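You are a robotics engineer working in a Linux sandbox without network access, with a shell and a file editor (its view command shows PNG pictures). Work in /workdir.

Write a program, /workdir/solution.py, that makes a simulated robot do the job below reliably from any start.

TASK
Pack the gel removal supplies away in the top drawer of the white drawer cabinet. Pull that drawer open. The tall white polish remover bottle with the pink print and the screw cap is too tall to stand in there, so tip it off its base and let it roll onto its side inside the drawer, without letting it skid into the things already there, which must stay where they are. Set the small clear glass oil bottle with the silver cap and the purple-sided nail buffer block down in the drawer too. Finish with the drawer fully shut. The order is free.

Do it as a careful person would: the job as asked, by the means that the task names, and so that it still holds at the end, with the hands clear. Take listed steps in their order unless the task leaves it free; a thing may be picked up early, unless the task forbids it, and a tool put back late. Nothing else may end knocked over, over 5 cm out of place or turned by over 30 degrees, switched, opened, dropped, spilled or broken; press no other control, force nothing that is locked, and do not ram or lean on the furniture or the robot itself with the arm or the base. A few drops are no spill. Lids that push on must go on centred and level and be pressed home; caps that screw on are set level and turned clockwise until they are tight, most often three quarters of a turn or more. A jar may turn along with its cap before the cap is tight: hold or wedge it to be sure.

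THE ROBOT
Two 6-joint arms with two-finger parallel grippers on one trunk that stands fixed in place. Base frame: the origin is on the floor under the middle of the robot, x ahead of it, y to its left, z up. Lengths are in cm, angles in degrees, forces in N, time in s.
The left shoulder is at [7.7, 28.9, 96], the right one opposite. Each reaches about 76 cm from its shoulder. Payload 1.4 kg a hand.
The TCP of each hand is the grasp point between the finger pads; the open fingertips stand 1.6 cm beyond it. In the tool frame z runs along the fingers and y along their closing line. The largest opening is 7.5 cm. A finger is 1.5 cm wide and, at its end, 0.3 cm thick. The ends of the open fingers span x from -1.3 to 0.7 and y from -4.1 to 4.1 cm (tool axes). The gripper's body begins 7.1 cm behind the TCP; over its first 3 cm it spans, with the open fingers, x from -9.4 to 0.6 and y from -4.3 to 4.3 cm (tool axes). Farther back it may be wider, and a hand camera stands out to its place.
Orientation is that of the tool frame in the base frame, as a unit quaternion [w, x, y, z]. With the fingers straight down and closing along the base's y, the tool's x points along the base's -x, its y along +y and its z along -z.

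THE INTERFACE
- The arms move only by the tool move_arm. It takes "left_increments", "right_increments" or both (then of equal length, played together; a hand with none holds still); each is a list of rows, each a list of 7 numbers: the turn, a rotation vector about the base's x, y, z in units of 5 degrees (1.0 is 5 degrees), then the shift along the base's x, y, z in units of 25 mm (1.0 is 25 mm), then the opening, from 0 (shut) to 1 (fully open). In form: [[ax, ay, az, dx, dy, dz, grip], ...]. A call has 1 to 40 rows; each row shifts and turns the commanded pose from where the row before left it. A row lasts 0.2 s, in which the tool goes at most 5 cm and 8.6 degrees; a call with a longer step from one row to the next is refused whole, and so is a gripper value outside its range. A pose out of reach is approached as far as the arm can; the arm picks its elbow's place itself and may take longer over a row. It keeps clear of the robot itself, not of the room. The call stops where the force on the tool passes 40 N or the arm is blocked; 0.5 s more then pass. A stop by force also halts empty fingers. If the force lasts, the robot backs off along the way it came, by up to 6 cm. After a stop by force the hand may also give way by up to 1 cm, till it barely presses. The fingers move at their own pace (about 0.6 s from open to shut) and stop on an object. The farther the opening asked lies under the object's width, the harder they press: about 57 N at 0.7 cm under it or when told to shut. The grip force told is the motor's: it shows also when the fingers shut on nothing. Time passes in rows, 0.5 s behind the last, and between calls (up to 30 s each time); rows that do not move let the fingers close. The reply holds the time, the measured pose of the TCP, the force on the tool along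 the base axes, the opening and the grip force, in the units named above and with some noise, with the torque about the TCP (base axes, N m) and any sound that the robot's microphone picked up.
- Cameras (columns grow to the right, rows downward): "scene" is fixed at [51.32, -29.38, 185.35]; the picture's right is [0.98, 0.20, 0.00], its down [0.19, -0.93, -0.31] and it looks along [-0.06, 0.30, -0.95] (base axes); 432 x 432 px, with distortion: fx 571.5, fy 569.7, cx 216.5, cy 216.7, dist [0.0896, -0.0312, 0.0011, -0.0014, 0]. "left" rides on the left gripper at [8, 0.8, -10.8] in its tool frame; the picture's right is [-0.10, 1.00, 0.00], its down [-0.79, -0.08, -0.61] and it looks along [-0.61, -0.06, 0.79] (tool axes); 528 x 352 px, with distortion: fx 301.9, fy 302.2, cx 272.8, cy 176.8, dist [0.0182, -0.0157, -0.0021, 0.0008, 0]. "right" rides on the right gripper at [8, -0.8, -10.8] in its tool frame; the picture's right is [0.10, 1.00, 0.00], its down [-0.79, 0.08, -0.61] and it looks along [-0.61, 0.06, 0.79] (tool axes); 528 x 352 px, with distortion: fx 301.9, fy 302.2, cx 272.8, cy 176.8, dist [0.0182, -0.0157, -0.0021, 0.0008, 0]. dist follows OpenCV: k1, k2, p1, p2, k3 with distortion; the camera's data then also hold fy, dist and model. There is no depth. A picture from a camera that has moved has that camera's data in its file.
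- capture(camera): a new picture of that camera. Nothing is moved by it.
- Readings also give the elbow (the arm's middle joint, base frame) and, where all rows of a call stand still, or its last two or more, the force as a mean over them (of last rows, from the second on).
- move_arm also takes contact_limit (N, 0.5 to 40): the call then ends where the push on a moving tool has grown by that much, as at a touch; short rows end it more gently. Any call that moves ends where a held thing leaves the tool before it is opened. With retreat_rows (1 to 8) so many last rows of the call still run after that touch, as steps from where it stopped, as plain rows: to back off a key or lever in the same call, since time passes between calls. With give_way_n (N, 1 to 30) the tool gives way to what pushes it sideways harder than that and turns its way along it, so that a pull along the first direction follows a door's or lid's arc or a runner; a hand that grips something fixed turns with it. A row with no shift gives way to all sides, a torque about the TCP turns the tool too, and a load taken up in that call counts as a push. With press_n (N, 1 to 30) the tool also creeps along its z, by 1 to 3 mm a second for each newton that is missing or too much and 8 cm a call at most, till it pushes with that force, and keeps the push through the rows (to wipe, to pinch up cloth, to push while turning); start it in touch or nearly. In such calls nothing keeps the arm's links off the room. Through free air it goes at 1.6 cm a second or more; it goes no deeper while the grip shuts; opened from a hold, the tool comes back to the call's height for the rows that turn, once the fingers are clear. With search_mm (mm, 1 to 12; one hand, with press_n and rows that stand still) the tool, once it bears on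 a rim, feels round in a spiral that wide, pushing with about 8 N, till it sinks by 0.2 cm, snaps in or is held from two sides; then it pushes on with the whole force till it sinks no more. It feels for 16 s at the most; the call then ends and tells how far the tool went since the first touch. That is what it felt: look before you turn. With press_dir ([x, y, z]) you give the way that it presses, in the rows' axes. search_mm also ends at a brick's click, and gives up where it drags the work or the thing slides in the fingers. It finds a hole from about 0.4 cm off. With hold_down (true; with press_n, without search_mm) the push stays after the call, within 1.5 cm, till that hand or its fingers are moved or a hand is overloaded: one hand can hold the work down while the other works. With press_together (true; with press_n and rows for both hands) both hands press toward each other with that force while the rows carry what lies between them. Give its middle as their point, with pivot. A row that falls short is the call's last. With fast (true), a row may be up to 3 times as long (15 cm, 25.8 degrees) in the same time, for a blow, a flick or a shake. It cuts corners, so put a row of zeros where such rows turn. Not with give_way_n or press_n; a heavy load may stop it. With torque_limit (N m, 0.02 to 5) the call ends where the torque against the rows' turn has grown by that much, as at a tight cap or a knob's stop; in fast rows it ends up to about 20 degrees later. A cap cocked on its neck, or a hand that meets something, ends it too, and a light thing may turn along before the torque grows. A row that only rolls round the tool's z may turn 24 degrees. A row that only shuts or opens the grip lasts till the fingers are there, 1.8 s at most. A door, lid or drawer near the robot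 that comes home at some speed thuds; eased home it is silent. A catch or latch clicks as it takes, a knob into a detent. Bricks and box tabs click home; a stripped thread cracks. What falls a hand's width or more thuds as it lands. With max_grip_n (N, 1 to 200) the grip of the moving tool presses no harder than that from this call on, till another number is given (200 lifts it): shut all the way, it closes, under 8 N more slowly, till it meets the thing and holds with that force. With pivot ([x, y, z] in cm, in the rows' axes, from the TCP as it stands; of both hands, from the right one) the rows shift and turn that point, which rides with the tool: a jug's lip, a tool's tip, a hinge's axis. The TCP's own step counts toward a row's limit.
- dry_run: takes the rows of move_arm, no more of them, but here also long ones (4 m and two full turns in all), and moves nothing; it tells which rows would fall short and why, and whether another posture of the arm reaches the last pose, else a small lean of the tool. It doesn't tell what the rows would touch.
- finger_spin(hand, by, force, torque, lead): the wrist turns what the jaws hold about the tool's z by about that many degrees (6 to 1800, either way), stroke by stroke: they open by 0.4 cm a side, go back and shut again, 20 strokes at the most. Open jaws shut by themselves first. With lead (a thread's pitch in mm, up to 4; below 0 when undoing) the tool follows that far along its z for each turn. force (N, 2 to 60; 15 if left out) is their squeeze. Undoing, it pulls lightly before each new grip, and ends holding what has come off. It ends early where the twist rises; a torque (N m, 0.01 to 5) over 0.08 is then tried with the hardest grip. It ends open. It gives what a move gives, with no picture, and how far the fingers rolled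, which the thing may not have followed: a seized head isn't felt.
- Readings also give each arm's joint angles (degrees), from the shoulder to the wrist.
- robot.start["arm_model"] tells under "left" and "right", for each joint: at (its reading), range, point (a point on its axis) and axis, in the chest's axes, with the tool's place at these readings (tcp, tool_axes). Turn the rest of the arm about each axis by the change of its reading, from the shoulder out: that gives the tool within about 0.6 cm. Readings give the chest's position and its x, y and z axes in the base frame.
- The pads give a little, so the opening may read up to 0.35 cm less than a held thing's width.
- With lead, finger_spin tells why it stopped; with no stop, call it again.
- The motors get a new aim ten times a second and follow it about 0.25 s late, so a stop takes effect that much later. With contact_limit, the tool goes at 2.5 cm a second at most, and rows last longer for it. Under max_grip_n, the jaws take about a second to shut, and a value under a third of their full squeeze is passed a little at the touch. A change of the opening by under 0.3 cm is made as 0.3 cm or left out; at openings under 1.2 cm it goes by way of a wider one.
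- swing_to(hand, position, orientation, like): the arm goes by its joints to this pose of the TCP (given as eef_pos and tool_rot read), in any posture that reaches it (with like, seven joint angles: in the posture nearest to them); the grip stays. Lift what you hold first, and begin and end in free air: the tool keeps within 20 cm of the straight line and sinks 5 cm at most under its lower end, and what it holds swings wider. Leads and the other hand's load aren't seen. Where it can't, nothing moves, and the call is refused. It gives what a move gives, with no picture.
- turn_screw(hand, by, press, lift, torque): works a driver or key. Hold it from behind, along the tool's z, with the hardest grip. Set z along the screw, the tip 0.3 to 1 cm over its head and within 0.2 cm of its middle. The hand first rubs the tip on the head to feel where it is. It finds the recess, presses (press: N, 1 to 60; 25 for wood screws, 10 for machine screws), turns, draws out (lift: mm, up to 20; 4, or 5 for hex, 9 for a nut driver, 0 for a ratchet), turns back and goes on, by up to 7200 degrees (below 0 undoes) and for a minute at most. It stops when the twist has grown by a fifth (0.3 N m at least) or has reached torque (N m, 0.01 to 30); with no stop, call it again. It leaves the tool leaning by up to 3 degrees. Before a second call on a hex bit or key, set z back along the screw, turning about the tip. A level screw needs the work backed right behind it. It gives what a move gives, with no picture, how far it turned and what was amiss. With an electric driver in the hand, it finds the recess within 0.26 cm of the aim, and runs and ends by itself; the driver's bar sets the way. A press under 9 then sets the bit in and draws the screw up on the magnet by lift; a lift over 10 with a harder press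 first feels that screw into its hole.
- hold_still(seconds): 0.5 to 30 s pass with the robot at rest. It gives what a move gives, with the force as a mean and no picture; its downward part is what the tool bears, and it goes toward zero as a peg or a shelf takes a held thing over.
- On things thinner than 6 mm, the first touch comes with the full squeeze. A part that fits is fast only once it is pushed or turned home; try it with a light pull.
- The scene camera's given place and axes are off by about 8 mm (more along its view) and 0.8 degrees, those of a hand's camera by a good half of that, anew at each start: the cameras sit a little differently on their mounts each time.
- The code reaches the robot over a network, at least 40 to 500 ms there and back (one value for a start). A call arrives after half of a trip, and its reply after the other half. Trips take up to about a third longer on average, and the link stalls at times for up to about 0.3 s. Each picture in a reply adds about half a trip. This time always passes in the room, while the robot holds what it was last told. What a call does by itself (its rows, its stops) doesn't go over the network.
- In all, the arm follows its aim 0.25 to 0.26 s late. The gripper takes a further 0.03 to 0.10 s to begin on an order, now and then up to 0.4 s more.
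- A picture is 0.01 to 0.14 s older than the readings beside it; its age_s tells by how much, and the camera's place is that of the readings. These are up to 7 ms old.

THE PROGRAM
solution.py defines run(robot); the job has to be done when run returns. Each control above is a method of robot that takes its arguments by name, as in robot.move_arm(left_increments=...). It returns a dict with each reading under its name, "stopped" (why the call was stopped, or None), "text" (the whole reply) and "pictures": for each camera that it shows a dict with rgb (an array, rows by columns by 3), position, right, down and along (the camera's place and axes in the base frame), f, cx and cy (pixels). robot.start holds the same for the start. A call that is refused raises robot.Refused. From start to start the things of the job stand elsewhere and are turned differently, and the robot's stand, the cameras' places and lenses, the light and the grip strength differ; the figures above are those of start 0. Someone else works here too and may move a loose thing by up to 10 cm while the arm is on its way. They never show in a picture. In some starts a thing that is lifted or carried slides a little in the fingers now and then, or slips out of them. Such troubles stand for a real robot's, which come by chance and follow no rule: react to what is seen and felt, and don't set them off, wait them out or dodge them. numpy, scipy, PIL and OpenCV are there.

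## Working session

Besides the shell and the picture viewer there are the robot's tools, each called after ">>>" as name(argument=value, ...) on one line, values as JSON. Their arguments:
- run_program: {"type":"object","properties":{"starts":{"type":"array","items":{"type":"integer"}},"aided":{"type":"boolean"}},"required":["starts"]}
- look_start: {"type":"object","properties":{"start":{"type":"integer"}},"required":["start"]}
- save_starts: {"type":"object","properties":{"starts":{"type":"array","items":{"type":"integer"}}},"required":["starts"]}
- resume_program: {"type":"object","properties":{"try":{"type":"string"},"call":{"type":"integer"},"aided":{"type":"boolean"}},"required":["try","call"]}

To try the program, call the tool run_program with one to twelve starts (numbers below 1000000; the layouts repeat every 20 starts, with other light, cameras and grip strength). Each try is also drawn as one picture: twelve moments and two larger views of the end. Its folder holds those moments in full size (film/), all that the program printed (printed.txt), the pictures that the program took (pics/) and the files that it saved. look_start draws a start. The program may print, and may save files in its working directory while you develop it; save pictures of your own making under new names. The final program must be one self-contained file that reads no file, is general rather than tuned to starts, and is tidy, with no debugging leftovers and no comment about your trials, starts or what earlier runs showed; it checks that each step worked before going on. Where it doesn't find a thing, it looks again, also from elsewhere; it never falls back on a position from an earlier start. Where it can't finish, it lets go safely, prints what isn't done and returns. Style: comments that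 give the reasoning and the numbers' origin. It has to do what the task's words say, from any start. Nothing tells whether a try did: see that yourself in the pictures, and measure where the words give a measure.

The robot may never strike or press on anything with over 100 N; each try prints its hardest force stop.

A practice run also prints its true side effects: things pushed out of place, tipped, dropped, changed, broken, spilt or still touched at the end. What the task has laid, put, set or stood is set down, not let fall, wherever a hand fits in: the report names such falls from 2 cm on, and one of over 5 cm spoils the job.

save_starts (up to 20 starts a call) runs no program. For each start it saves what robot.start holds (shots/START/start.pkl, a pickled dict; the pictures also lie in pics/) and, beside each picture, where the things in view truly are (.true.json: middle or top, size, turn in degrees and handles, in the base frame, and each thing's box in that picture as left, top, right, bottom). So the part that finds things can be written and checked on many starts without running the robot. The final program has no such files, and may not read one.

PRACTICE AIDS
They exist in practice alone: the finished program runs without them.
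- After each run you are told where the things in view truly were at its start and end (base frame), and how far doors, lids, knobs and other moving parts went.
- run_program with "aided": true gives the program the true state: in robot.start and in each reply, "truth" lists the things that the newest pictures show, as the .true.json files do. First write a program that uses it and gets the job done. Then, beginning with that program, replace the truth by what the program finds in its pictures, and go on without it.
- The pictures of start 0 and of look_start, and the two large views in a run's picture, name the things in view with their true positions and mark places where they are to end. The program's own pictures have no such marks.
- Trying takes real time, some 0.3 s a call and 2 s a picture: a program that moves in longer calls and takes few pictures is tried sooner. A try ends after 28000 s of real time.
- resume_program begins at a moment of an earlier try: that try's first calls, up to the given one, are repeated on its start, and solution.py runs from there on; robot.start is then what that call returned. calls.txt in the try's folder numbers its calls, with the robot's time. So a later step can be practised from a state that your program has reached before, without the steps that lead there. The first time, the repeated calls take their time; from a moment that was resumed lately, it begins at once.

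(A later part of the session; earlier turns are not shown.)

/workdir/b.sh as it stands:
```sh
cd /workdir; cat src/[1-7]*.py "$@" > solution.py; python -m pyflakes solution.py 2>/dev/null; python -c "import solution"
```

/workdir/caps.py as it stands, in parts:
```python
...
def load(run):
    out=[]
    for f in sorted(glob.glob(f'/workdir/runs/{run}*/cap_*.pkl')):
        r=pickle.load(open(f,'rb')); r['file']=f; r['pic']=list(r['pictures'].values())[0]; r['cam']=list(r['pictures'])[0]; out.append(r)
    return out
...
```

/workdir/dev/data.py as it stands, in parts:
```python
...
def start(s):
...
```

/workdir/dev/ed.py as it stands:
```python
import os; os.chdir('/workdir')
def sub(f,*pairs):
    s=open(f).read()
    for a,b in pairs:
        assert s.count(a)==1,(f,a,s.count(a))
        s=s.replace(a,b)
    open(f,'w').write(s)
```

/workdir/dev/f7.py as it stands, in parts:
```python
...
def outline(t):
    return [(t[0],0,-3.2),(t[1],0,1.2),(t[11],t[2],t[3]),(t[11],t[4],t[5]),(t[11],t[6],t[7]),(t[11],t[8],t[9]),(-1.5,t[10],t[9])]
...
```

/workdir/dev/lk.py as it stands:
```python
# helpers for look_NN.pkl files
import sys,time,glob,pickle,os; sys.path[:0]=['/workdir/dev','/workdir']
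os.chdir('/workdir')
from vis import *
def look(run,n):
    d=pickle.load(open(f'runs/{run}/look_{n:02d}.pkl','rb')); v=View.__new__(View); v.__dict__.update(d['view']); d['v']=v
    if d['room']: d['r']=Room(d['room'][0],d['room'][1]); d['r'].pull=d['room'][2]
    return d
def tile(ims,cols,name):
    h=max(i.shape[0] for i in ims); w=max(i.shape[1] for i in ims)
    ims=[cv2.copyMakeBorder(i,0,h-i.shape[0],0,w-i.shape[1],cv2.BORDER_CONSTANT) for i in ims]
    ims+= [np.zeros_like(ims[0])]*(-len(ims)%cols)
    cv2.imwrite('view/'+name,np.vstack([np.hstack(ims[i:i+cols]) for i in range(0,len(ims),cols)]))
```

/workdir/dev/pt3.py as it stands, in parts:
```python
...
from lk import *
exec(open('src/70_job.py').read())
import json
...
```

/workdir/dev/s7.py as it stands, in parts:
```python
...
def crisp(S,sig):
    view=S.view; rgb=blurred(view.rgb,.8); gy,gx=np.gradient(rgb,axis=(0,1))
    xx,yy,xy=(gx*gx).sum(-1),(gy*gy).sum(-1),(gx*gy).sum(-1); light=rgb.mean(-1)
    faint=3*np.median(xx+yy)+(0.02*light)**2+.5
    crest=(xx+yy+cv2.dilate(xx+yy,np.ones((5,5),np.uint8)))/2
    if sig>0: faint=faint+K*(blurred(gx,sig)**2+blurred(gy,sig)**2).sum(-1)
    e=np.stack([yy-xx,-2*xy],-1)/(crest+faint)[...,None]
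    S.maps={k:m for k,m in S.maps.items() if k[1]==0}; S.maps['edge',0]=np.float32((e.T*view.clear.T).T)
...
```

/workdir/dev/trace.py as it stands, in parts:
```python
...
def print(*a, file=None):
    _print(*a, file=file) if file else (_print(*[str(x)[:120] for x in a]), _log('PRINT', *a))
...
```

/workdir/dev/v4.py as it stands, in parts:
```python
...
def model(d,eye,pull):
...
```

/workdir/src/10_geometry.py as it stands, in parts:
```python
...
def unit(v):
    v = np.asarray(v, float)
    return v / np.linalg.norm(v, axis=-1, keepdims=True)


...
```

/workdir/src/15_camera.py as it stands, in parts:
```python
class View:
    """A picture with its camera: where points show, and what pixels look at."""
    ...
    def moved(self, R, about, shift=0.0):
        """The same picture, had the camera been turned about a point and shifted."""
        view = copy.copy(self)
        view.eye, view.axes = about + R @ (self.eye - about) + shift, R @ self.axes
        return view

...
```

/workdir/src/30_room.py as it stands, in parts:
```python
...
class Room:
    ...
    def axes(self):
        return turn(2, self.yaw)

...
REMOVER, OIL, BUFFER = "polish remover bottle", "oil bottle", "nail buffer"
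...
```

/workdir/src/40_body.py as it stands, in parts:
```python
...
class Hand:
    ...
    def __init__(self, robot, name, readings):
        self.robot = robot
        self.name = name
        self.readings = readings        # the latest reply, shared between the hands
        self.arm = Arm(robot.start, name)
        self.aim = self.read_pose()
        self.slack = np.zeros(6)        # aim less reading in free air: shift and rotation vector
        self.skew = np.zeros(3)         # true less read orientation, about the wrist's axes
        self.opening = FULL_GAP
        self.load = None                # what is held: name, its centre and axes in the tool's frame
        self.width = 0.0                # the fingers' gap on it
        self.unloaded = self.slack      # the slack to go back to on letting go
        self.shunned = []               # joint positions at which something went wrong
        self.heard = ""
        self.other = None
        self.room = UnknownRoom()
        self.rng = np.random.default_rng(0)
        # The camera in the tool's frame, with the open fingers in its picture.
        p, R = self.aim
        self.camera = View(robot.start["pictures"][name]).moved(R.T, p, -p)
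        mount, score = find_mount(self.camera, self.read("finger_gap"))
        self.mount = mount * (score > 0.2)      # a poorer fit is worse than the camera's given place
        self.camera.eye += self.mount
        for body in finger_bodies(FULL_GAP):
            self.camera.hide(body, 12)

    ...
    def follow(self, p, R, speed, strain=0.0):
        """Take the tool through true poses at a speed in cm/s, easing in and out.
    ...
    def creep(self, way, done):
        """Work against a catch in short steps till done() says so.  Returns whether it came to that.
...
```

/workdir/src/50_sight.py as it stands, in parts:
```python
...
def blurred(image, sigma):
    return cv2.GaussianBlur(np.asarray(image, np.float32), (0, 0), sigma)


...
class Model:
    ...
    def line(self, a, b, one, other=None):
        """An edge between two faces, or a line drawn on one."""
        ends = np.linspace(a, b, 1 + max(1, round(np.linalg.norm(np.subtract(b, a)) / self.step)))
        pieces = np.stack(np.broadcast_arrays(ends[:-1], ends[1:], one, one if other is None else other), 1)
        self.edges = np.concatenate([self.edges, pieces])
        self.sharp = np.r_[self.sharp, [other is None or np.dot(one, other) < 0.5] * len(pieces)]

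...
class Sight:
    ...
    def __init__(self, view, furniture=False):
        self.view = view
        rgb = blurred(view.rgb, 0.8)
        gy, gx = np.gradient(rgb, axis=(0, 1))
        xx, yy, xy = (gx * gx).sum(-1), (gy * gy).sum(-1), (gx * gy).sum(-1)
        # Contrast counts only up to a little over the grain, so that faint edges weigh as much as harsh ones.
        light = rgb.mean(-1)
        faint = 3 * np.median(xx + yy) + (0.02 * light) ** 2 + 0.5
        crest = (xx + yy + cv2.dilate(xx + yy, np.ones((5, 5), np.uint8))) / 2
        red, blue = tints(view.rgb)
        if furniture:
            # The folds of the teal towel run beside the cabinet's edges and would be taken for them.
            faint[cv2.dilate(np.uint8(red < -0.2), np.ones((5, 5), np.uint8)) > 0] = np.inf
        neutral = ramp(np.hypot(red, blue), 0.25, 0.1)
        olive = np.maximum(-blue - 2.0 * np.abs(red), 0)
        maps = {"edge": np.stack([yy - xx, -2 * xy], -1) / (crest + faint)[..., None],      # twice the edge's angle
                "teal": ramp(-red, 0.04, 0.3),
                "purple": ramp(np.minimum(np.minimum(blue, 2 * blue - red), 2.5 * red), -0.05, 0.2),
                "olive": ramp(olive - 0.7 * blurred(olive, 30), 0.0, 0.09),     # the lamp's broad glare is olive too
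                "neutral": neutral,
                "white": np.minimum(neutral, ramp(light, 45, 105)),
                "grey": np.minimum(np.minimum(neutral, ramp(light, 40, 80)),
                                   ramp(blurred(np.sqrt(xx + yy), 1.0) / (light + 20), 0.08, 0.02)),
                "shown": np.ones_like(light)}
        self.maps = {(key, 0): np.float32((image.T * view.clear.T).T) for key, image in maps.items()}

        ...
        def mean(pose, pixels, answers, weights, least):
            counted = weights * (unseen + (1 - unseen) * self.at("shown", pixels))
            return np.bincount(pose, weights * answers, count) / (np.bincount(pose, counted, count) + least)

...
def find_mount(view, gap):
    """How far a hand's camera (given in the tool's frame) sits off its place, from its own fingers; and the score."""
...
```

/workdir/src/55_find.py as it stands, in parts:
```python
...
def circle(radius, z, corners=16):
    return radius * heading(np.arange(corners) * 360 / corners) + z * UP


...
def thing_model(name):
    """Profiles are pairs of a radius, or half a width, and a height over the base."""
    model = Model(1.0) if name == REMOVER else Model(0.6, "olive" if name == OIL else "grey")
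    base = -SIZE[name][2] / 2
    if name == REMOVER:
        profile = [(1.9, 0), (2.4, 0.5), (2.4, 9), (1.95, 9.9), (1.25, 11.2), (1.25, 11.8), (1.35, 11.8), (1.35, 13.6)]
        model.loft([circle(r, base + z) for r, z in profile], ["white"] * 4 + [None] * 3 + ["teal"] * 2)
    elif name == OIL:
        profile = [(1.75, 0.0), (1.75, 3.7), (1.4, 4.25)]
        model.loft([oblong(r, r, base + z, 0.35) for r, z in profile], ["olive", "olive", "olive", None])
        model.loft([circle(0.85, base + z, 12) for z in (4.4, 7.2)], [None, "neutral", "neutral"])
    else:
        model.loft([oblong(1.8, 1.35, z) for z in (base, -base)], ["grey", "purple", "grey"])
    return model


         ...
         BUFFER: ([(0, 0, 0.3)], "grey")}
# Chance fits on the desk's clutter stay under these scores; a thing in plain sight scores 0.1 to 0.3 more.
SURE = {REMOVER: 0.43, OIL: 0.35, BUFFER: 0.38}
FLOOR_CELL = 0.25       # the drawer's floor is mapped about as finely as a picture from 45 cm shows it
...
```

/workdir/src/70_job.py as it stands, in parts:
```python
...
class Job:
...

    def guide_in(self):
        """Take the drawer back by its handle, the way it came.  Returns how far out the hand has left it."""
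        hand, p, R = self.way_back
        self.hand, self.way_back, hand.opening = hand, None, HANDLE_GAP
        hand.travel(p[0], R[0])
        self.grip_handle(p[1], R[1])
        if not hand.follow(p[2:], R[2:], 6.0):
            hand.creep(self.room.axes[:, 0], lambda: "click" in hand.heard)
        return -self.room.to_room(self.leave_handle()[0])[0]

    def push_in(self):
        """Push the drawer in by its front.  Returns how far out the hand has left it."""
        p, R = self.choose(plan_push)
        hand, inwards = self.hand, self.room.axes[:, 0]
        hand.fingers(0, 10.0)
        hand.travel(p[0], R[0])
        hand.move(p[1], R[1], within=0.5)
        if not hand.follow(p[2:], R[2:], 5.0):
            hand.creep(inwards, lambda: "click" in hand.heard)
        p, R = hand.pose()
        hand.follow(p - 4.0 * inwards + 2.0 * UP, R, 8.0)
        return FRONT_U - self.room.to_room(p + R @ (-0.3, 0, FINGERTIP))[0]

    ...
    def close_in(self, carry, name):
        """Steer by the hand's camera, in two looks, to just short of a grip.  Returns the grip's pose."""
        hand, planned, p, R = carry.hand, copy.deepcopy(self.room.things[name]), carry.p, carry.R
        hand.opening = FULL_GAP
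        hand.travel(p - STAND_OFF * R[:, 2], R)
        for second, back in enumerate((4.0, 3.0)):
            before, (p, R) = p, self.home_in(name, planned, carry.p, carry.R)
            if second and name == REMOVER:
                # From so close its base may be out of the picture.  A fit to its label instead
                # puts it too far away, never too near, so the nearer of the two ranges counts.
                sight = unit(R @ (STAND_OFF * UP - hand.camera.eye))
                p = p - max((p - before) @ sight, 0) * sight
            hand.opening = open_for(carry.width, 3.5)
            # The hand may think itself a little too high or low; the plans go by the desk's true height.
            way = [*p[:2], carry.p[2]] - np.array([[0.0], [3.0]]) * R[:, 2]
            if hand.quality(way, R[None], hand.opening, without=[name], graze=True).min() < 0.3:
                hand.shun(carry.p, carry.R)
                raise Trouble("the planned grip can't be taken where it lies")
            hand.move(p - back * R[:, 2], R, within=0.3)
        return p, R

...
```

```bash
cd /workdir && cat > dev/s14.py <<'EOF'
import pickle,numpy as np,sys
np.set_printoptions(precision=1,suppress=True,linewidth=200)
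R=pickle.load(open('dev/s12.pkl','rb'))
good=lambda r: r[8] is not None and np.linalg.norm(r[8][:2])<3.2 and r[9]
far=lambda r: r[8] is None or np.linalg.norm(r[8][:2])>9.5 or not r[9]
for name in sorted({r[4] for r in R}):
    print('==',name)
    for var in 0,1:
        X=[r for r in R if r[3]==var and r[4]==name]
        desk=lambda r: r[10][2]>70
        for where,f in ('desk',desk),('drawer',lambda r: not desk(r)):
            fp=sorted([r for r in X if r[6] and r[6]>.6 and far(r) and f(r) and r[2]!='shutting'],key=lambda r:-r[5])
            print(var,where,'FP',[round(float(r[5]),2) for r in fp[:8]],end=' | ')
            for step in name,'looking':
                tp=np.sort([r[5] for r in X if r[7] and r[7]>.6 and good(r) and f(r) and r[2]==step])
                print(step[:4],len(tp),tp[:6].round(2).tolist(),end=' ')
            print()
EOF
python dev/s14.py
```

```text
== nail buffer
0 desk FP [0.52, 0.47, 0.47, 0.43, 0.41, 0.41, 0.4, 0.4] | nail 176 [0.42, 0.47, 0.48, 0.48, 0.49, 0.49] look 87 [0.43, 0.45, 0.46, 0.47, 0.47, 0.48] 
0 drawer FP [0.6, 0.58, 0.57, 0.57, 0.56, 0.56, 0.56, 0.55] | nail 37 [0.51, 0.54, 0.55, 0.55, 0.55, 0.55] look 0 [] 
1 desk FP [0.44, 0.39, 0.39, 0.32, 0.32, 0.32, 0.32, 0.32] | nail 175 [0.38, 0.41, 0.41, 0.42, 0.43, 0.44] look 87 [0.38, 0.4, 0.42, 0.42, 0.42, 0.42] 
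1 drawer FP [0.47, 0.47, 0.47, 0.46, 0.46, 0.46, 0.46, 0.46] | nail 40 [0.44, 0.45, 0.45, 0.47, 0.47, 0.48] look 0 [] 
== oil bottle
0 desk FP [0.37, 0.35, 0.34, 0.34, 0.33, 0.33, 0.32, 0.32] | oil  151 [0.39, 0.39, 0.4, 0.41, 0.41, 0.41] look 74 [0.24, 0.25, 0.27, 0.33, 0.36, 0.37] 
0 drawer FP [0.33, 0.31, 0.31, 0.31, 0.31, 0.3, 0.3, 0.3] | oil  41 [0.45, 0.47, 0.49, 0.49, 0.49, 0.49] look 0 [] 
1 desk FP [0.34, 0.33, 0.32, 0.31, 0.31, 0.31, 0.31, 0.3] | oil  149 [0.34, 0.35, 0.36, 0.37, 0.37, 0.38] look 74 [0.23, 0.24, 0.25, 0.3, 0.34, 0.34] 
1 drawer FP [0.27, 0.26, 0.26, 0.25, 0.25, 0.25, 0.25, 0.25] | oil  41 [0.42, 0.43, 0.43, 0.44, 0.44, 0.45] look 0 [] 
== polish remover bottle
0 desk FP [0.38, 0.36, 0.36, 0.34, 0.32, 0.31, 0.31, 0.31] | poli 123 [0.43, 0.45, 0.47, 0.47, 0.49, 0.5] look 58 [0.38, 0.49, 0.49, 0.5, 0.51, 0.53] 
0 drawer FP [0.25, 0.22, 0.22, 0.21, 0.21, 0.2, 0.2, 0.19] | poli 81 [0.44, 0.44, 0.47, 0.47, 0.49, 0.49] look 13 [0.32, 0.35, 0.47, 0.5, 0.5, 0.56] 
1 desk FP [0.35, 0.35, 0.29, 0.27, 0.27, 0.27, 0.27, 0.27] | poli 123 [0.4, 0.42, 0.43, 0.43, 0.43, 0.44] look 59 [0.31, 0.32, 0.41, 0.44, 0.44, 0.45] 
1 drawer FP [0.23, 0.22, 0.21, 0.21, 0.21, 0.21, 0.21, 0.2] | poli 80 [0.32, 0.34, 0.36, 0.39, 0.39, 0.39] look 14 [0.24, 0.27, 0.3, 0.38, 0.4, 0.42] 
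```

```bash
cd /workdir && grep -n "Sight(" src/*.py && cp -r src src_bak_039 && python - <<'EOF'
import sys; sys.path.insert(0,'dev')
from ed import sub
sub('src/50_sight.py',
("""            faint[cv2.dilate(np.uint8(red < -0.2), np.ones((5, 5), np.uint8)) > 0] = np.inf
""","""            faint[cv2.dilate(np.uint8(red < -0.2), np.ones((5, 5), np.uint8)) > 0] = np.inf
        else:
            # The shading on a round body runs beside its outline, but unlike an edge it outlasts blurring.
            faint += 2 * (blurred(gx, 3) ** 2 + blurred(gy, 3) ** 2).sum(-1)
"""))
sub('src/55_find.py',
("""["white"] * 4 + [None] * 3 + ["teal"] * 2)
""","""["white"] * 4 + [None] * 3 + ["teal"] * 2)
        # The label's pink line tells the range from close by, where the base is out of the picture.
        ring = circle(2.4, base + 8.05)
        for a, b in zip(ring, np.roll(ring, 1, 0)):
            model.line(a, b, unit((a + b) * (1, 1, 0)))
"""),
("SURE = {REMOVER: 0.43, OIL: 0.35, BUFFER: 0.38}","SURE = {REMOVER: 0.34, OIL: 0.32, BUFFER: 0.35}"),
("scores 0.1 to 0.3 more","scores 0.1 to 0.2 more"))
sub('src/70_job.py',
("""            if second and name == REMOVER:
                # From so close its base may be out of the picture.  A fit to its label instead
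                # puts it too far away, never too near, so the nearer of the two ranges counts.
""","""            if second and name != BUFFER:
                # A fit may settle on lines inside a bottle's outline.  That puts it too
                # far away, never too near, so the nearer of the two ranges counts.
"""),
("""        if not hand.follow(p[2:], R[2:], 6.0):
            hand.creep(self.room.axes[:, 0], lambda: "click" in hand.heard)
""","""        if not hand.follow(p[2:], R[2:], 6.0):
            self.press_home()
"""),
("""        if not hand.follow(p[2:], R[2:], 5.0):
            hand.creep(inwards, lambda: "click" in hand.heard)
""","""        if not hand.follow(p[2:], R[2:], 5.0):
            self.press_home()
"""),
("""    def guide_in(self):
""","""    def press_home(self):
        \"\"\"Work the drawer into its catch.  That clicks about 1 mm short of home, so one more step follows.\"\"\"
        hand, inwards = self.hand, self.room.axes[:, 0]
        if hand.creep(inwards, lambda: "click" in hand.heard):
            hand.creep(inwards, lambda: True)

    def guide_in(self):
"""))
EOF
cat > dev/s17.py <<'EOF'
from lk import *
import multiprocessing as mp, vis
from s7 import crisp
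S1=vis.Sight
def old(view):
    S=S1(view); crisp(S,0); return S
def one(a):
    s,h=a; st=pickle.load(open(f'shots/{s}/start.pkl','rb')); w,x,y,z=st[h+'_tool_rot']; R=Rotation.from_quat([x,y,z,w]).as_matrix(); p=np.array(st[h+'_eef_pos'])
    cam=View(st['pictures'][h]).moved(R.T,p,-p); out=[]
    for f in old,S1:
        vis.Sight=f; m,v=find_mount(cam,st[h+'_finger_gap']); out+=[*m,v]
    return out
if __name__=='__main__':
    A=np.array(mp.Pool(2).map(one,[(s,h) for s in range(60) for h in ('left','right')]))
    d=A[:,4:7]-A[:,:3]; print('scores',np.percentile(A[:,3],[0,5,50]),np.percentile(A[:,7],[0,5,50])); print('diff mean',d.mean(0),'norm',np.percentile(np.linalg.norm(d,axis=1),[50,90,100]))
    print(A[np.argsort(-np.linalg.norm(d,axis=1))[:5]])
EOF
OMP_NUM_THREADS=1 OPENBLAS_NUM_THREADS=1 python dev/s17.py
```

```text
src/50_sight.py:187:    model, sight = Model(0.5), Sight(view)
src/52_furniture.py:81:        sight, about = Sight(view, furniture=True), room.to_base(about)
src/70_job.py:96:        fits = (find_room(Sight(view, furniture=True)) for view in views())
src/70_job.py:107:        room, sight, feet, found = self.room, Sight(view), self.room.footing(), {}
scores [0.29 0.33 0.41] [0.24 0.27 0.33]
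diff mean [ 0. -0. -0.] norm [0.   0.01 0.03]
[[-0.26 -0.08 -0.12  0.48 -0.27 -0.09 -0.15  0.37]
 [ 0.5  -0.38 -0.    0.4   0.48 -0.4  -0.01  0.33]
 [ 0.31 -0.17 -0.2   0.36  0.32 -0.16 -0.22  0.29]
 [-0.34 -0.16  0.28  0.39 -0.35 -0.17  0.26  0.33]
 [-0.29 -0.09  0.41  0.47 -0.29 -0.1   0.4   0.38]]
```

```bash
cd /workdir && sed -i 's/self.mount = mount \* (score > 0.2)      #/self.mount = mount * (score > 0.15)     #/' src/40_body.py && grep -n "score > 0.15" src/40_body.py && sh b.sh dev/trace.py
```

```text
62:        self.mount = mount * (score > 0.15)     # a poorer fit is worse than the camera's given place
```

>>> run_program(starts=[101,97,103,107,109,113,114,116,117,118,119,155], aided=true)

```text
start 101: the program ran to its end; ended at 492 s after 161 calls; force stops 0; side effects: none; picture: runs/043_start101/film.png
truly, at the start (base frame, cm): top drawer middle [83.5, -18.0, 58.9], slid to 0.0 (shut 0.0, open 41.5); polish remover bottle middle [61.9, 33.4, 82.6], turned -100.0 degrees; cuticle oil bottle middle [48.0, 36.8, 78.6], turned -90.0 degrees; nail buffer middle [42.3, 31.9, 76.6], turned 78.0 degrees; oil brush cap middle [48.0, 36.8, 80.2], turned -90.0 degrees
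truly, at the end (base frame, cm): top drawer middle [83.5, -18.0, 58.9], slid to 0.0 (shut 0.0, open 41.5); cuticle oil bottle middle [95.2, -22.3, 59.1], turned 90.0 degrees; lint-free wipe middle [68.5, 34.8, 76.1], its own corners [[64.7, 37.4, 76.1], [66.2, 31.5, 76.1], [72.2, 32.1, 76.1], [70.8, 38.0, 76.1]], 100% lying open; lint-free wipe middle [66.9, 26.1, 76.1], its own corners [[64.2, 29.9, 76.1], [63.6, 23.9, 76.2], [69.5, 22.4, 76.1], [70.1, 28.4, 76.2]], 100% lying open; swatch stick middle [70.5, 50.3, 76.5], turned 86.0 degrees
truly, parts that move: top drawer slides from 0 (shut) to 415 (open) mm: 0 at the start, 0 to 363.9 on the way, 0 at the end; second drawer slides from 0 (shut) to 415 (open) mm: 0 at the start, 0 to 0 on the way, 0 at the end; third drawer slides from 0 (shut) to 415 (open) mm: 0 at the start, 0 to 0 on the way, 0 at the end; fourth drawer slides from 0 (shut) to 415 (open) mm: 0 at the start, 0 to 0 on the way, 0 at the end; sanding bit turns from 0 (shut) to 360 (open) degrees: 0 at the start, 0 to 0 on the way, 0 at the end
oil bottle: the left arm was stopped: stopped in row 1 (left hand): the held thing left the tool; the commanded pose is 
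All three things are in the drawer, and it is shut.

start 97: the program ran to its end; ended at 463 s after 148 calls; force stops 0; side effects: none; picture: runs/043_start97/film.png
truly, at the start (base frame, cm): top drawer middle [83.5, -18.0, 58.9], slid to 0.0 (shut 0.0, open 41.5); polish remover bottle middle [46.6, 27.9, 82.6], turned -12.0 degrees; cuticle oil bottle middle [48.0, 33.9, 78.6], turned -90.0 degrees; nail buffer middle [54.3, 20.5, 76.6], turned -165.0 degrees; lid middle [46.6, 27.9, 88.7], turned -12.0 degrees; oil brush cap middle [48.0, 33.9, 80.2], turned -90.0 degrees
truly, at the end (base frame, cm): top drawer middle [83.5, -18.0, 58.9], slid to 0.0 (shut 0.0, open 41.5); cuticle oil bottle middle [97.0, -22.1, 59.1], turned 91.0 degrees; lint-free wipe middle [68.5, 34.8, 76.1], its own corners [[64.7, 37.4, 76.1], [66.2, 31.5, 76.1], [72.2, 32.1, 76.1], [70.8, 38.0, 76.1]], 100% lying open; lint-free wipe middle [66.9, 26.1, 76.1], its own corners [[64.2, 29.9, 76.1], [63.6, 23.9, 76.2], [69.5, 22.4, 76.1], [70.1, 28.4, 76.2]], 100% lying open; swatch stick middle [70.5, 50.3, 76.5], turned 86.0 degrees
truly, parts that move: top drawer slides from 0 (shut) to 415 (open) mm: 0 at the start, 0 to 363.4 on the way, 0 at the end; second drawer slides from 0 (shut) to 415 (open) mm: 0 at the start, 0 to 0 on the way, 0 at the end; sanding bit turns from 0 (shut) to 360 (open) degrees: 0 at the start, 0 to 0 on the way, 0 at the end; third drawer slides from 0 (shut) to 415 (open) mm: 0 at the start, 0 to 0 on the way, 0 at the end; fourth drawer slides from 0 (shut) to 415 (open) mm: 0 at the start, 0 to 0 on the way, 0 at the end
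nail buffer: it doesn't lie as thought
All three things are in the drawer, and it is shut.

start 103: the program ran to its end; ended at 366 s after 132 calls; force stops 0; side effects: none; picture: runs/043_start103/film.png
truly, at the start (base frame, cm): top drawer middle [78.5, -8.0, 58.9], slid to 0.0 (shut 0.0, open 41.5); polish remover bottle middle [49.9, 44.3, 82.6], turned -180.0 degrees; cuticle oil bottle middle [43.0, 44.6, 78.6], turned -90.0 degrees; nail buffer middle [43.4, 23.7, 76.6], turned 134.0 degrees; oil brush cap middle [43.0, 44.6, 80.2], turned -90.0 degrees; lid middle [49.9, 44.3, 88.7], turned -180.0 degrees; desk towel middle [64.9, 24.1, 76.3], its own corners [[59.6, 29.6, 76.1], [59.4, 29.1, 76.3], [59.6, 29.0, 76.5], [60.0, 29.4, 76.6]], 28% lying open; lint-free wipe middle [61.9, 36.1, 76.1], its own corners [[59.3, 39.9, 76.1], [58.6, 33.9, 76.2], [64.5, 32.4, 76.1], [65.1, 38.4, 76.2]], 100% lying open
truly, at the end (base frame, cm): top drawer middle [78.5, -8.0, 58.9], slid to 0.0 (shut 0.0, open 41.5); nail buffer middle [84.5, -14.1, 57.2], turned -93.0 degrees; lint-free wipe middle [61.9, 36.1, 76.1], its own corners [[59.3, 39.9, 76.1], [58.6, 33.9, 76.2], [64.5, 32.4, 76.1], [65.1, 38.4, 76.2]], 100% lying open; lint-free wipe middle [63.5, 44.8, 76.1], its own corners [[59.7, 47.4, 76.1], [61.2, 41.5, 76.1], [67.2, 42.1, 76.1], [65.8, 48.0, 76.1]], 100% lying open; swatch stick middle [65.5, 60.3, 76.5], turned 86.0 degrees; desk towel middle [64.9, 24.1, 76.3], its own corners [[59.6, 29.6, 76.1], [59.4, 29.1, 76.3], [59.6, 29.0, 76.5], [60.0, 29.4, 76.6]], 28% lying open; swatch tray middle [68.0, 60.5, 76.4], turned -90.0 degrees; sanding bit middle [71.3, 32.5, 77.6], turned to 0.0 degrees (shut 0.0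, open 360.0)
truly, parts that move: top drawer slides from 0 (shut) to 415 (open) mm: 0 at the start, 0 to 311.9 on the way, 0 at the end; second drawer slides from 0 (shut) to 415 (open) mm: 0 at the start, 0 to 0 on the way, 0 at the end; sanding bit turns from 0 (shut) to 360 (open) degrees: 0 at the start, 0 to 0 on the way, 0 at the end; third drawer slides from 0 (shut) to 415 (open) mm: 0 at the start, 0 to 0 on the way, 0 at the end; fourth drawer slides from 0 (shut) to 415 (open) mm: 0 at the start, 0 to 0 on the way, 0 at the end
polish remover bottle: it doesn't lie as thought
All three things are in the drawer, and it is shut.

start 107: the program ran to its end; ended at 648 s after 239 calls; force stops 0; side effects: none; picture: runs/043_start107/film.png
truly, at the start (base frame, cm): top drawer middle [83.5, -8.0, 58.9], slid to 0.0 (shut 0.0, open 41.5); polish remover bottle middle [54.1, 24.6, 82.6], turned 136.0 degrees; cuticle oil bottle middle [55.3, 33.0, 78.6], turned -90.0 degrees; nail buffer middle [41.9, 32.8, 76.6], turned 45.0 degrees; lid middle [54.1, 24.6, 88.7], turned 136.0 degrees; oil brush cap middle [55.3, 33.0, 80.2], turned -90.0 degrees
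truly, at the end (base frame, cm): top drawer middle [83.5, -8.0, 58.9], slid to 0.0 (shut 0.0, open 41.5); polish remover bottle middle [54.1, 24.6, 82.6], turned 136.0 degrees; cuticle oil bottle middle [55.3, 33.0, 78.6], turned -90.0 degrees; nail buffer middle [41.9, 32.8, 76.6], turned 45.0 degrees; oil brush cap middle [55.3, 33.0, 80.2], turned -90.0 degrees; lid middle [54.1, 24.6, 88.7], turned 136.0 degrees; lint-free wipe middle [66.9, 36.1, 76.1], its own corners [[64.3, 39.9, 76.1], [63.6, 33.9, 76.2], [69.5, 32.4, 76.1], [70.1, 38.4, 76.2]], 100% lying open; lint-free wipe middle [68.5, 44.8, 76.1], its own corners [[64.7, 47.4, 76.1], [66.2, 41.5, 76.1], [72.2, 42.1, 76.1], [70.8, 48.0, 76.1]], 100% lying open
truly, parts that move: top drawer slides from 0 (shut) to 415 (open) mm: 0 at the start, 0 to 2.4 on the way, 0 at the end; second drawer slides from 0 (shut) to 415 (open) mm: 0 at the start, 0 to 0 on the way, 0 at the end; third drawer slides from 0 (shut) to 415 (open) mm: 0 at the start, 0 to 0 on the way, 0 at the end; fourth drawer slides from 0 (shut) to 415 (open) mm: 0 at the start, 0 to 0 on the way, 0 at the end; sanding bit turns from 0 (shut) to 360 (open) degrees: 0 at the start, 0 to 0 on the way, 0 at the end
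opening: the drawer doesn't show as open
opening: the drawer doesn't show as open
opening: the drawer doesn't show as open
opening: the drawer doesn't show as open
opening: the drawer doesn't show as open
opening: the drawer doesn't show as open
Not done: the polish remover bottle isn't packed as it should be; the oil bottle isn't packed as it should be; the nail

start 109: the program ran to its end; ended at 436 s after 155 calls; force stops 0; side effects: none; picture: runs/043_start109/film.png
truly, at the start (base frame, cm): top drawer middle [83.5, -8.0, 58.9], slid to 0.0 (shut 0.0, open 41.5); polish remover bottle middle [38.9, 45.2, 82.6], turned -96.0 degrees; cuticle oil bottle middle [48.0, 47.5, 78.6], turned -90.0 degrees; nail buffer middle [44.0, 29.0, 76.6], turned 145.0 degrees; lid middle [38.9, 45.2, 88.7], turned -96.0 degrees; oil brush cap middle [48.0, 47.5, 80.2], turned -90.0 degrees
truly, at the end (base frame, cm): top drawer middle [83.4, -8.0, 58.9], slid to 0.04 (shut 0.0, open 41.5); cuticle oil bottle middle [86.6, -6.6, 59.1], turned -121.0 degrees; nail buffer middle [89.7, -13.7, 57.2], turned -88.0 degrees; lint-free wipe middle [66.9, 36.1, 76.1], its own corners [[64.2, 39.9, 76.1], [63.6, 33.9, 76.2], [69.5, 32.4, 76.1], [70.1, 38.4, 76.2]], 100% lying open; lint-free wipe middle [68.5, 44.8, 76.1], its own corners [[64.7, 47.4, 76.1], [66.1, 41.5, 76.1], [72.2, 42.2, 76.1], [70.8, 48.0, 76.1]], 100% lying open
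truly, parts that move: top drawer slides from 0 (shut) to 415 (open) mm: 0 at the start, 0 to 349.7 on the way, 0.4 at the end; sanding bit turns from 0 (shut) to 360 (open) degrees: 0 at the start, 0 to 0 on the way, 0 at the end; second drawer slides from 0 (shut) to 415 (open) mm: 0 at the start, 0 to 0 on the way, 0 at the end; third drawer slides from 0 (shut) to 415 (open) mm: 0 at the start, 0 to 0 on the way, 0 at the end; fourth drawer slides from 0 (shut) to 415 (open) mm: 0 at the start, 0 to 0 on the way, 0 at the end
oil bottle: it slipped out of the fingers
All three things are in the drawer, and it is shut.

start 113: the program ran to its end; ended at 336 s after 116 calls; force stops 0; side effects: none; picture: runs/043_start113/film.png
truly, at the start (base frame, cm): top drawer middle [83.5, -8.0, 58.9], slid to 0.0 (shut 0.0, open 41.5); polish remover bottle middle [51.1, 23.0, 82.6], turned 132.0 degrees; cuticle oil bottle middle [51.1, 33.0, 78.6], turned -90.0 degrees; nail buffer middle [38.7, 27.4, 76.6], turned -63.0 degrees; lid middle [51.1, 23.0, 88.7], turned 132.0 degrees; oil brush cap middle [51.1, 33.0, 80.2], turned -90.0 degrees
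truly, at the end (base frame, cm): top drawer middle [83.5, -8.0, 58.9], slid to 0.0 (shut 0.0, open 41.5); nail buffer middle [89.5, -14.2, 57.2], turned 1.0 degrees; lint-free wipe middle [66.9, 36.1, 76.1], its own corners [[64.3, 39.9, 76.1], [63.6, 33.9, 76.2], [69.5, 32.4, 76.1], [70.1, 38.4, 76.2]], 100% lying open; lint-free wipe middle [68.5, 44.8, 76.1], its own corners [[64.7, 47.4, 76.1], [66.2, 41.5, 76.1], [72.2, 42.1, 76.1], [70.8, 48.0, 76.1]], 100% lying open
truly, parts that move: top drawer slides from 0 (shut) to 415 (open) mm: 0 at the start, 0 to 357.8 on the way, 0 at the end; second drawer slides from 0 (shut) to 415 (open) mm: 0 at the start, 0 to 0 on the way, 0 at the end; third drawer slides from 0 (shut) to 415 (open) mm: 0 at the start, 0 to 0 on the way, 0 at the end; fourth drawer slides from 0 (shut) to 415 (open) mm: 0 at the start, 0 to 0 on the way, 0 at the end; sanding bit turns from 0 (shut) to 360 (open) degrees: 0 at the start, 0 to 0 on the way, 0 at the end
nail buffer: it doesn't lie as thought
All three things are in the drawer, and it is shut.

start 114: the program ran to its end; ended at 383 s after 133 calls; force stops 0; side effects: none; picture: runs/043_start114/film.png
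truly, at the start (base frame, cm): top drawer middle [83.5, -8.0, 58.9], slid to 0.0 (shut 0.0, open 41.5); polish remover bottle middle [56.4, 31.3, 82.6], turned 12.0 degrees; cuticle oil bottle middle [48.0, 45.8, 78.6], turned -90.0 degrees; nail buffer middle [40.7, 32.2, 76.6], turned 155.0 degrees; lid middle [56.4, 31.3, 88.7], turned 12.0 degrees; oil brush cap middle [48.0, 45.8, 80.2], turned -90.0 degrees
truly, at the end (base frame, cm): top drawer middle [83.5, -8.0, 58.9], slid to 0.0 (shut 0.0, open 41.5); polish remover bottle middle [94.9, -2.7, 58.9], turned 86.0 degrees; cuticle oil bottle middle [85.0, 0.3, 59.1], turned -103.0 degrees; nail buffer middle [90.1, -14.4, 57.2], turned -88.0 degrees; lint-free wipe middle [66.9, 36.1, 76.1], its own corners [[64.2, 39.9, 76.1], [63.6, 33.9, 76.2], [69.5, 32.4, 76.1], [70.1, 38.4, 76.2]], 100% lying open; lint-free wipe middle [68.5, 44.8, 76.1], its own corners [[64.7, 47.4, 76.1], [66.1, 41.5, 76.1], [72.2, 42.2, 76.1], [70.8, 48.0, 76.1]], 100% lying open
truly, parts that move: top drawer slides from 0 (shut) to 415 (open) mm: 0 at the start, 0 to 358.8 on the way, 0 at the end; second drawer slides from 0 (shut) to 415 (open) mm: 0 at the start, 0 to 0 on the way, 0 at the end; third drawer slides from 0 (shut) to 415 (open) mm: 0 at the start, 0 to 0 on the way, 0 at the end; fourth drawer slides from 0 (shut) to 415 (open) mm: 0 at the start, 0 to 0 on the way, 0 at the end; sanding bit turns from 0 (shut) to 360 (open) degrees: 0 at the start, 0 to 0 on the way, 0 at the end
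nail buffer: it isn't where it was
All three things are in the drawer, and it is shut.

start 116: the program ran to its end; ended at 483 s after 177 calls; force stops 0; side effects: oil bottle on the floor; oil bottle/cap on the floor; picture: runs/043_start116/film.png
truly, at the start (base frame, cm): top drawer middle [83.5, -8.0, 58.9], slid to 0.0 (shut 0.0, open 41.5); polish remover bottle middle [52.9, 22.1, 82.6], turned -143.0 degrees; cuticle oil bottle middle [48.0, 35.6, 78.6], turned -90.0 degrees; nail buffer middle [44.4, 27.8, 76.6], turned 87.0 degrees; lid middle [52.9, 22.1, 88.7], turned -143.0 degrees; oil brush cap middle [48.0, 35.6, 80.2], turned -90.0 degrees
truly, at the end (base frame, cm): top drawer middle [83.5, -8.0, 58.9], slid to 0.0 (shut 0.0, open 41.5); cuticle oil bottle middle [27.6, 4.0, 2.6], turned -154.0 degrees; lint-free wipe middle [66.9, 36.1, 76.1], its own corners [[64.3, 39.9, 76.1], [63.6, 33.9, 76.2], [69.5, 32.4, 76.1], [70.1, 38.4, 76.2]], 100% lying open; lint-free wipe middle [68.5, 44.8, 76.1], its own corners [[64.7, 47.4, 76.1], [66.2, 41.5, 76.1], [72.2, 42.1, 76.1], [70.8, 48.0, 76.1]], 100% lying open
truly, parts that move: top drawer slides from 0 (shut) to 415 (open) mm: 0 at the start, 0 to 364.4 on the way, 0 at the end; second drawer slides from 0 (shut) to 415 (open) mm: 0 at the start, 0 to 0 on the way, 0 at the end; third drawer slides from 0 (shut) to 415 (open) mm: 0 at the start, 0 to 0 on the way, 0 at the end; fourth drawer slides from 0 (shut) to 415 (open) mm: 0 at the start, 0 to 0 on the way, 0 at the end; sanding bit turns from 0 (shut) to 360 (open) degrees: 0 at the start, 0 to 0 on the way, 0 at the end
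oil bottle: the right arm was stopped: stopped in row 12 (right hand): the held thing left the tool; the commanded pose 
The oil bottle isn't to be found.
Not done: the oil bottle isn't packed as it should be.

start 117: the program ran to its end; ended at 473 s after 155 calls; force stops 0; side effects: none; picture: runs/043_start117/film.png
truly, at the start (base frame, cm): top drawer middle [83.5, -18.0, 58.9], slid to 0.0 (shut 0.0, open 41.5); polish remover bottle middle [46.6, 27.9, 82.6], turned -12.0 degrees; cuticle oil bottle middle [48.0, 33.9, 78.6], turned -90.0 degrees; nail buffer middle [54.3, 20.5, 76.6], turned -165.0 degrees; lid middle [46.6, 27.9, 88.7], turned -12.0 degrees; oil brush cap middle [48.0, 33.9, 80.2], turned -90.0 degrees; lint-free wipe middle [66.9, 26.1, 76.1], its own corners [[64.2, 29.9, 76.1], [63.6, 23.9, 76.2], [69.5, 22.4, 76.1], [70.1, 28.4, 76.2]], 100% lying open
truly, at the end (base frame, cm): top drawer middle [83.5, -18.0, 58.9], slid to 0.0 (shut 0.0, open 41.5); cuticle oil bottle middle [89.7, -19.4, 59.1], turned 121.0 degrees; lint-free wipe middle [68.5, 34.8, 76.1], its own corners [[64.7, 37.4, 76.1], [66.2, 31.5, 76.1], [72.2, 32.1, 76.1], [70.8, 38.0, 76.1]], 100% lying open; lint-free wipe middle [66.9, 26.1, 76.1], its own corners [[64.2, 29.9, 76.1], [63.6, 23.9, 76.2], [69.5, 22.4, 76.1], [70.1, 28.4, 76.2]], 100% lying open
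truly, parts that move: top drawer slides from 0 (shut) to 415 (open) mm: 0 at the start, 0 to 358.4 on the way, 0 at the end; second drawer slides from 0 (shut) to 415 (open) mm: 0 at the start, 0 to 0 on the way, 0 at the end; third drawer slides from 0 (shut) to 415 (open) mm: 0 at the start, 0 to 0 on the way, 0 at the end; fourth drawer slides from 0 (shut) to 415 (open) mm: 0 at the start, 0 to 0 on the way, 0 at the end; sanding bit turns from 0 (shut) to 360 (open) degrees: 0 at the start, 0 to 0 on the way, 0 at the end
nail buffer: it isn't where it was
All three things are in the drawer, and it is shut.

start 118: the program ran to its end; ended at 433 s after 160 calls; force stops 0; side effects: none; picture: runs/043_start118/film.png
truly, at the start (base frame, cm): top drawer middle [83.5, -18.0, 58.9], slid to 0.0 (shut 0.0, open 41.5); polish remover bottle middle [59.5, 38.7, 82.6], turned 180.0 degrees; cuticle oil bottle middle [48.0, 41.3, 78.6], turned -90.0 degrees; nail buffer middle [50.7, 29.2, 76.6], turned 106.0 degrees; oil brush cap middle [48.0, 41.3, 80.2], turned -90.0 degrees; lid middle [59.5, 38.7, 88.7], turned 180.0 degrees; lint-free wipe middle [66.9, 26.1, 76.1], its own corners [[64.2, 29.9, 76.1], [63.6, 23.9, 76.2], [69.5, 22.4, 76.1], [70.1, 28.4, 76.2]], 100% lying open
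truly, at the end (base frame, cm): top drawer middle [83.5, -18.0, 58.9], slid to 0.0 (shut 0.0, open 41.5); cuticle oil bottle middle [89.1, -23.3, 59.1], turned 76.0 degrees; lint-free wipe middle [68.5, 34.8, 76.1], its own corners [[64.7, 37.4, 76.1], [66.2, 31.5, 76.1], [72.2, 32.1, 76.1], [70.8, 38.0, 76.1]], 100% lying open; lint-free wipe middle [66.9, 26.1, 76.1], its own corners [[64.2, 29.9, 76.1], [63.6, 23.9, 76.2], [69.5, 22.4, 76.1], [70.1, 28.4, 76.2]], 100% lying open; swatch stick middle [70.5, 50.3, 76.5], turned 86.0 degrees
truly, parts that move: top drawer slides from 0 (shut) to 415 (open) mm: 0 at the start, 0 to 353.2 on the way, 0 at the end; second drawer slides from 0 (shut) to 415 (open) mm: 0 at the start, 0 to 0 on the way, 0 at the end; third drawer slides from 0 (shut) to 415 (open) mm: 0 at the start, 0 to 0 on the way, 0 at the end; sanding bit turns from 0 (shut) to 360 (open) degrees: 0 at the start, 0 to 0 on the way, 0 at the end; fourth drawer slides from 0 (shut) to 415 (open) mm: 0 at the start, 0 to 0 on the way, 0 at the end
polish remover bottle: the fingers didn't close on it
All three things are in the drawer, and it is shut.

start 119: the program ran to its end; ended at 332 s after 124 calls; force stops 0; side effects: none; picture: runs/043_start119/film.png
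truly, at the start (base frame, cm): top drawer middle [83.5, -18.0, 58.9], slid to 0.0 (shut 0.0, open 41.5); polish remover bottle middle [54.5, 21.0, 82.6], turned -110.0 degrees; cuticle oil bottle middle [44.0, 23.0, 78.6], turned -90.0 degrees; nail buffer middle [42.2, 14.7, 76.6], turned 74.0 degrees; oil brush cap middle [44.0, 23.0, 80.2], turned -90.0 degrees; lid middle [54.5, 21.0, 88.7], turned -110.0 degrees; lint-free wipe middle [66.9, 26.1, 76.1], its own corners [[64.2, 29.9, 76.1], [63.6, 23.9, 76.2], [69.5, 22.4, 76.1], [70.1, 28.4, 76.2]], 100% lying open
truly, at the end (base frame, cm): top drawer middle [83.5, -18.0, 58.9], slid to 0.0 (shut 0.0, open 41.5); polish remover bottle middle [94.5, -10.9, 58.9], turned -92.0 degrees; cuticle oil bottle middle [98.6, -21.0, 59.1], turned 91.0 degrees; lint-free wipe middle [68.5, 34.8, 76.1], its own corners [[64.7, 37.4, 76.1], [66.2, 31.5, 76.1], [72.2, 32.1, 76.1], [70.8, 38.0, 76.1]], 100% lying open; lint-free wipe middle [66.9, 26.1, 76.1], its own corners [[64.2, 29.9, 76.1], [63.6, 23.9, 76.2], [69.5, 22.4, 76.1], [70.1, 28.4, 76.2]], 100% lying open; swatch stick middle [70.5, 50.3, 76.5], turned 86.0 degrees
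truly, parts that move: top drawer slides from 0 (shut) to 415 (open) mm: 0 at the start, 0 to 369.9 on the way, 0 at the end; second drawer slides from 0 (shut) to 415 (open) mm: 0 at the start, 0 to 0 on the way, 0 at the end; third drawer slides from 0 (shut) to 415 (open) mm: 0 at the start, 0 to 0 on the way, 0 at the end; fourth drawer slides from 0 (shut) to 415 (open) mm: 0 at the start, 0 to 0 on the way, 0 at the end; sanding bit turns from 0 (shut) to 360 (open) degrees: 0 at the start, 0 to 0 on the way, 0 at the end
All three things are in the drawer, and it is shut.

start 155: the program ran to its end; ended at 362 s after 141 calls; force stops 0; side effects: none; picture: runs/043_start155/film.png
truly, at the start (base frame, cm): top drawer middle [68.2, 42.8, 58.9], slid to 0.0 (shut 0.0, open 41.5); polish remover bottle middle [36.1, 64.2, 78.3], turned -67.0 degrees; cuticle oil bottle middle [4.1, 56.7, 78.6], turned -45.0 degrees; nail buffer middle [11.7, 53.1, 76.6], turned 94.0 degrees; desk towel middle [36.1, 55.8, 76.3], its own corners [[28.4, 56.2, 76.1], [28.6, 55.7, 76.3], [28.8, 55.9, 76.5], [28.8, 56.5, 76.6]], 27% lying open; oil brush cap middle [4.1, 56.7, 80.2], turned -45.0 degrees; lint-free wipe middle [25.3, 62.2, 76.1], its own corners [[20.8, 63.0, 76.1], [24.5, 58.3, 76.2], [29.7, 61.4, 76.1], [26.0, 66.1, 76.2]], 100% lying open; sanding bit middle [34.3, 66.5, 77.6], turned to -3.9 degrees (shut 0.0, open 360.0); lint-free wipe middle [20.3, 69.5, 76.1], its own corners [[15.8, 68.7, 76.1], [20.9, 65.5, 76.1], [24.8, 70.2, 76.1], [19.6, 73.4, 76.1]], 100% lying open; lid middle [41.7, 66.7, 78.3], turned -67.0 degrees
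truly, at the end (base frame, cm): top drawer middle [68.2, 42.8, 58.9], slid to 0.0 (shut 0.0, open 41.5); desk towel middle [36.1, 55.5, 76.3], its own corners [[28.5, 56.0, 76.1], [28.7, 55.5, 76.3], [28.9, 55.7, 76.5], [28.9, 56.4, 76.6]], 27% lying open; lint-free wipe middle [25.3, 62.2, 76.1], its own corners [[20.8, 63.0, 76.1], [24.5, 58.3, 76.2], [29.7, 61.4, 76.1], [26.0, 66.1, 76.2]], 100% lying open; sanding bit middle [34.4, 66.5, 77.6], turned to -108.8 degrees (shut 0.0, open 360.0); handpiece rest middle [40.0, 71.8, 76.9], turned -45.0 degrees; nail drill handpiece middle [39.9, 71.8, 77.6], turned -45.0 degrees; lint-free wipe middle [20.3, 69.5, 76.1], its own corners [[15.8, 68.7, 76.1], [20.9, 65.5, 76.1], [24.8, 70.2, 76.1], [19.6, 73.4, 76.1]], 100% lying open
truly, parts that move: top drawer slides from 0 (shut) to 415 (open) mm: 0 at the start, 0 to 353.6 on the way, 0 at the end; sanding bit turns from 0 (shut) to 360 (open) degrees: -3.9 at the start, -108.8 to -1.2 on the way, -108.8 at the end; second drawer slides from 0 (shut) to 415 (open) mm: 0 at the start, 0 to 0 on the way, 0 at the end; third drawer slides from 0 (shut) to 415 (open) mm: 0 at the start, 0 to 0 on the way, 0 at the end; fourth drawer slides from 0 (shut) to 415 (open) mm: 0 at the start, 0 to 0 on the way, 0 at the end; nail drill switch slides from 0 (shut) to 12 (open) mm: 0 at the start, 0 to 0 on the way, 0 at the end; speed dial turns from 0 (shut) to 270 (open) degrees: 0 at the start, 0 to 0 on the way, 0 at the end
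polish remover bottle: it slipped out of the fingers
All three things are in the drawer, and it is shut.
```

```bash
cd /workdir; cut -c1-420 runs/043_start107/log.txt | sed 's/{.*//' | sed -n 1,52p
```

```text
0 mounts [array([ 0.26, -0.09, -0.2 ]), array([ 0.36, -0.69,  0.02])]
0 == finding the cabinet
0   room 0.48 (array([62.97, -9.4 ,  0.  ]), -0.16507950577192387)
10 look 0 left at [-19.1    2.4   80.01] z [ 0.3  -0.17 -0.94]
10   seen 0.47 [ 0.47 -3.18  1.48] [-3.88 -1.56 -1.83] pull 0.0 true handle [ 1.02  1.4  60.7 ] 0.0
21 look 1 right at [-14.76  -0.99  72.21] z [ 0.34 -0.   -0.94]
21   seen 0.49 [1.41 3.48 0.79] [ 2.81 -1.68  0.55] pull -0.0 true handle [ 1.14  2.   60.7 ] 0.0
21 == done finding the cabinet cpu 7 pull 0.0 
21 planned in 0.0
21 == looking
30 look 2 left at [-34.8   38.2  104.63] z [ 0.33 -0.09 -0.94]
30    pol 0.54 ok [-9.42 31.78 82.91] h 13.6 yaw 3 sight 0.99 err [ 0.29 -0.47  0.16] tilt 0
30    oil 0.46 ok [-7.99 40.2  79.88] h 7.2 yaw -5 sight 1.00 err [ 0.54 -0.45  0.28] tilt 0
30    nai 0.51 ok [-21.43  40.54  76.75] h 1.3 yaw 43 sight 1.00 err [0.5  0.12 0.15] tilt 0
30 == done looking cpu 4 pull 0.0 
30 planned in 0.0
30 == opening
43 look 3 right at [-5.57  0.25 66.65] z [ 0.7  -0.   -0.71]
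43   seen 0.40 [0.11 0.59 0.18] [ 0.13  0.27 -0.36] pull 0.0 true handle [ 0.29 -0.32 60.7 ] 0.0
51 fingers right (0, 30.0) -> 1.16 at [ 0.34 -0.04 61.11] slack [ 0.06 -0.13 -0.14]
66   SEND right stopped in row 1 (right hand): the held thing left the tool; the commanded pose is now the measured one ['stopped in row 1 (right hand): the held thing left the tool; the commanded pose is now the measured one'] at [-5.66  0.46 60.48]
66 crept False ['0.2/13/0.03', '0.1/14/0.09', '-0.0/21/0.16', '-0.1/24/0.21', '-0.3/24/0.21', '-0.4/27/0.21', '-0.5/26/0.21', '-0.7/27/0.21', '-0.8/26/0.2', '-0.9/28/0.21', '-1.0/27/0.21', '-1.2/26/0.24', '-1.3/26/0.24', '-1.4/25/0.23', '-1.5/28/0.22', '-1.7/28/0.21', '-5.7/1/0.0']
69 fingers right (3.6,) -> 3.6 at [-5.72  0.46 60.42] slack [ 0.06 -0.13 -0.14]
77 look 4 right at [-15.54  -1.59  88.88] z [ 0.17 -0.   -0.99]
77   seen 0.56 [-0.3  -0.94  0.32] [-0.13  0.23  0.67] pull -0.3 true handle [ 0.17 -0.91 60.7 ] 0.0
77   contents []
91 look 5 right at [ -5.92 -16.86  86.39] z [ 0.18  0.29 -0.94]
91   seen 0.62 [ 0.95 -0.57 -1.41] [-0.25 -0.92  1.03] pull 0.3 true handle [ 0.17 -0.91 60.7 ] 0.0
91    nai 0.23 no [-24.23  47.2   76.91] h 1.3 yaw 77 sight 0.38 err [-2.16  7.38  0.31] tilt 0
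91   contents []
109 look 6 left at [-9.99 14.68 86.54] z [ 0.25 -0.25 -0.93]
109   seen 0.46 [-1.09 -0.94  1.07] [ 0.87 -0.83 -1.06] pull -0.1 true handle [ 0.17 -0.91 60.7 ] 0.0
109   contents []
122 look 7 left at [-23.     2.4   92.66] z [ 0.33  0.   -0.94]
122   seen 0.58 [-1.05 -2.3   0.23] [-0.12  0.16 -0.24] pull -0.3 true handle [ 0.17 -0.91 60.7 ] 0.0
122   contents []
122 PRINT opening: the drawer doesn't show as open
133 == FAILED opening cpu 44 pull 0.0 
133 planned in 0.0
133 == opening
145 look 8 right at [-5.72  0.26 66.37] z [ 0.71 -0.   -0.71]
145   seen 0.40 [ 0.06 -0.05  0.19] [ 0.38  0.37 -0.3 ] pull 0.0 true handle [ 0.17 -0.91 60.7 ] 0.0
153 fingers right (0, 30.0) -> 1.16 at [ 0.24  0.12 61.15] slack [-0.04  0.05 -0.09]
169   SEND right stopped in row 1 (right hand): the held thing left the tool; the commanded pose is now the measured one ['stopped in row 1 (right hand): the held thing left the tool; the commanded pose is now the measured one'] at [-5.68  0.31 60.55]
169 crept False ['0.1/10/0.04', '-0.0/17/0.11', '-0.1/21/0.16', '-0.2/21/0.21', '-0.4/23/0.21', '-0.6/27/0.2', '-0.7/29/0.21', '-0.8/27/0.22', '-0.9/27/0.21', '-1.1/27/0.22', '-1.2/28/0.22', '-1.3/28/0.22', '-1.4/29/0.22', '-1.5/27/0.22', '-1.6/26/0.22', '-1.7/27/0.23', '-5.7/2/0.0']
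172 fingers right (3.6,) -> 3.6 at [-5.71  0.36 60.52] slack [-0.04  0.05 -0.09]
180 look 9 right at [-15.43  -1.16  88.94] z [ 0.17 -0.   -0.99]
180   seen 0.57 [-0.2  -0.63  0.25] [-0.11  0.15  0.16] pull -0.3 true handle [ 0.12 -0.87 60.7 ] 0.0
180   contents []
195 look 10 right at [ -6.21 -16.46  87.04] z [ 0.24  0.24 -0.94]
195   seen 0.62 [ 0.53  1.49 -0.71] [-0.56 -0.63  0.76] pull 0.4 true handle [ 0.12 -0.87 60.7 ] 0.0
195   contents []
```

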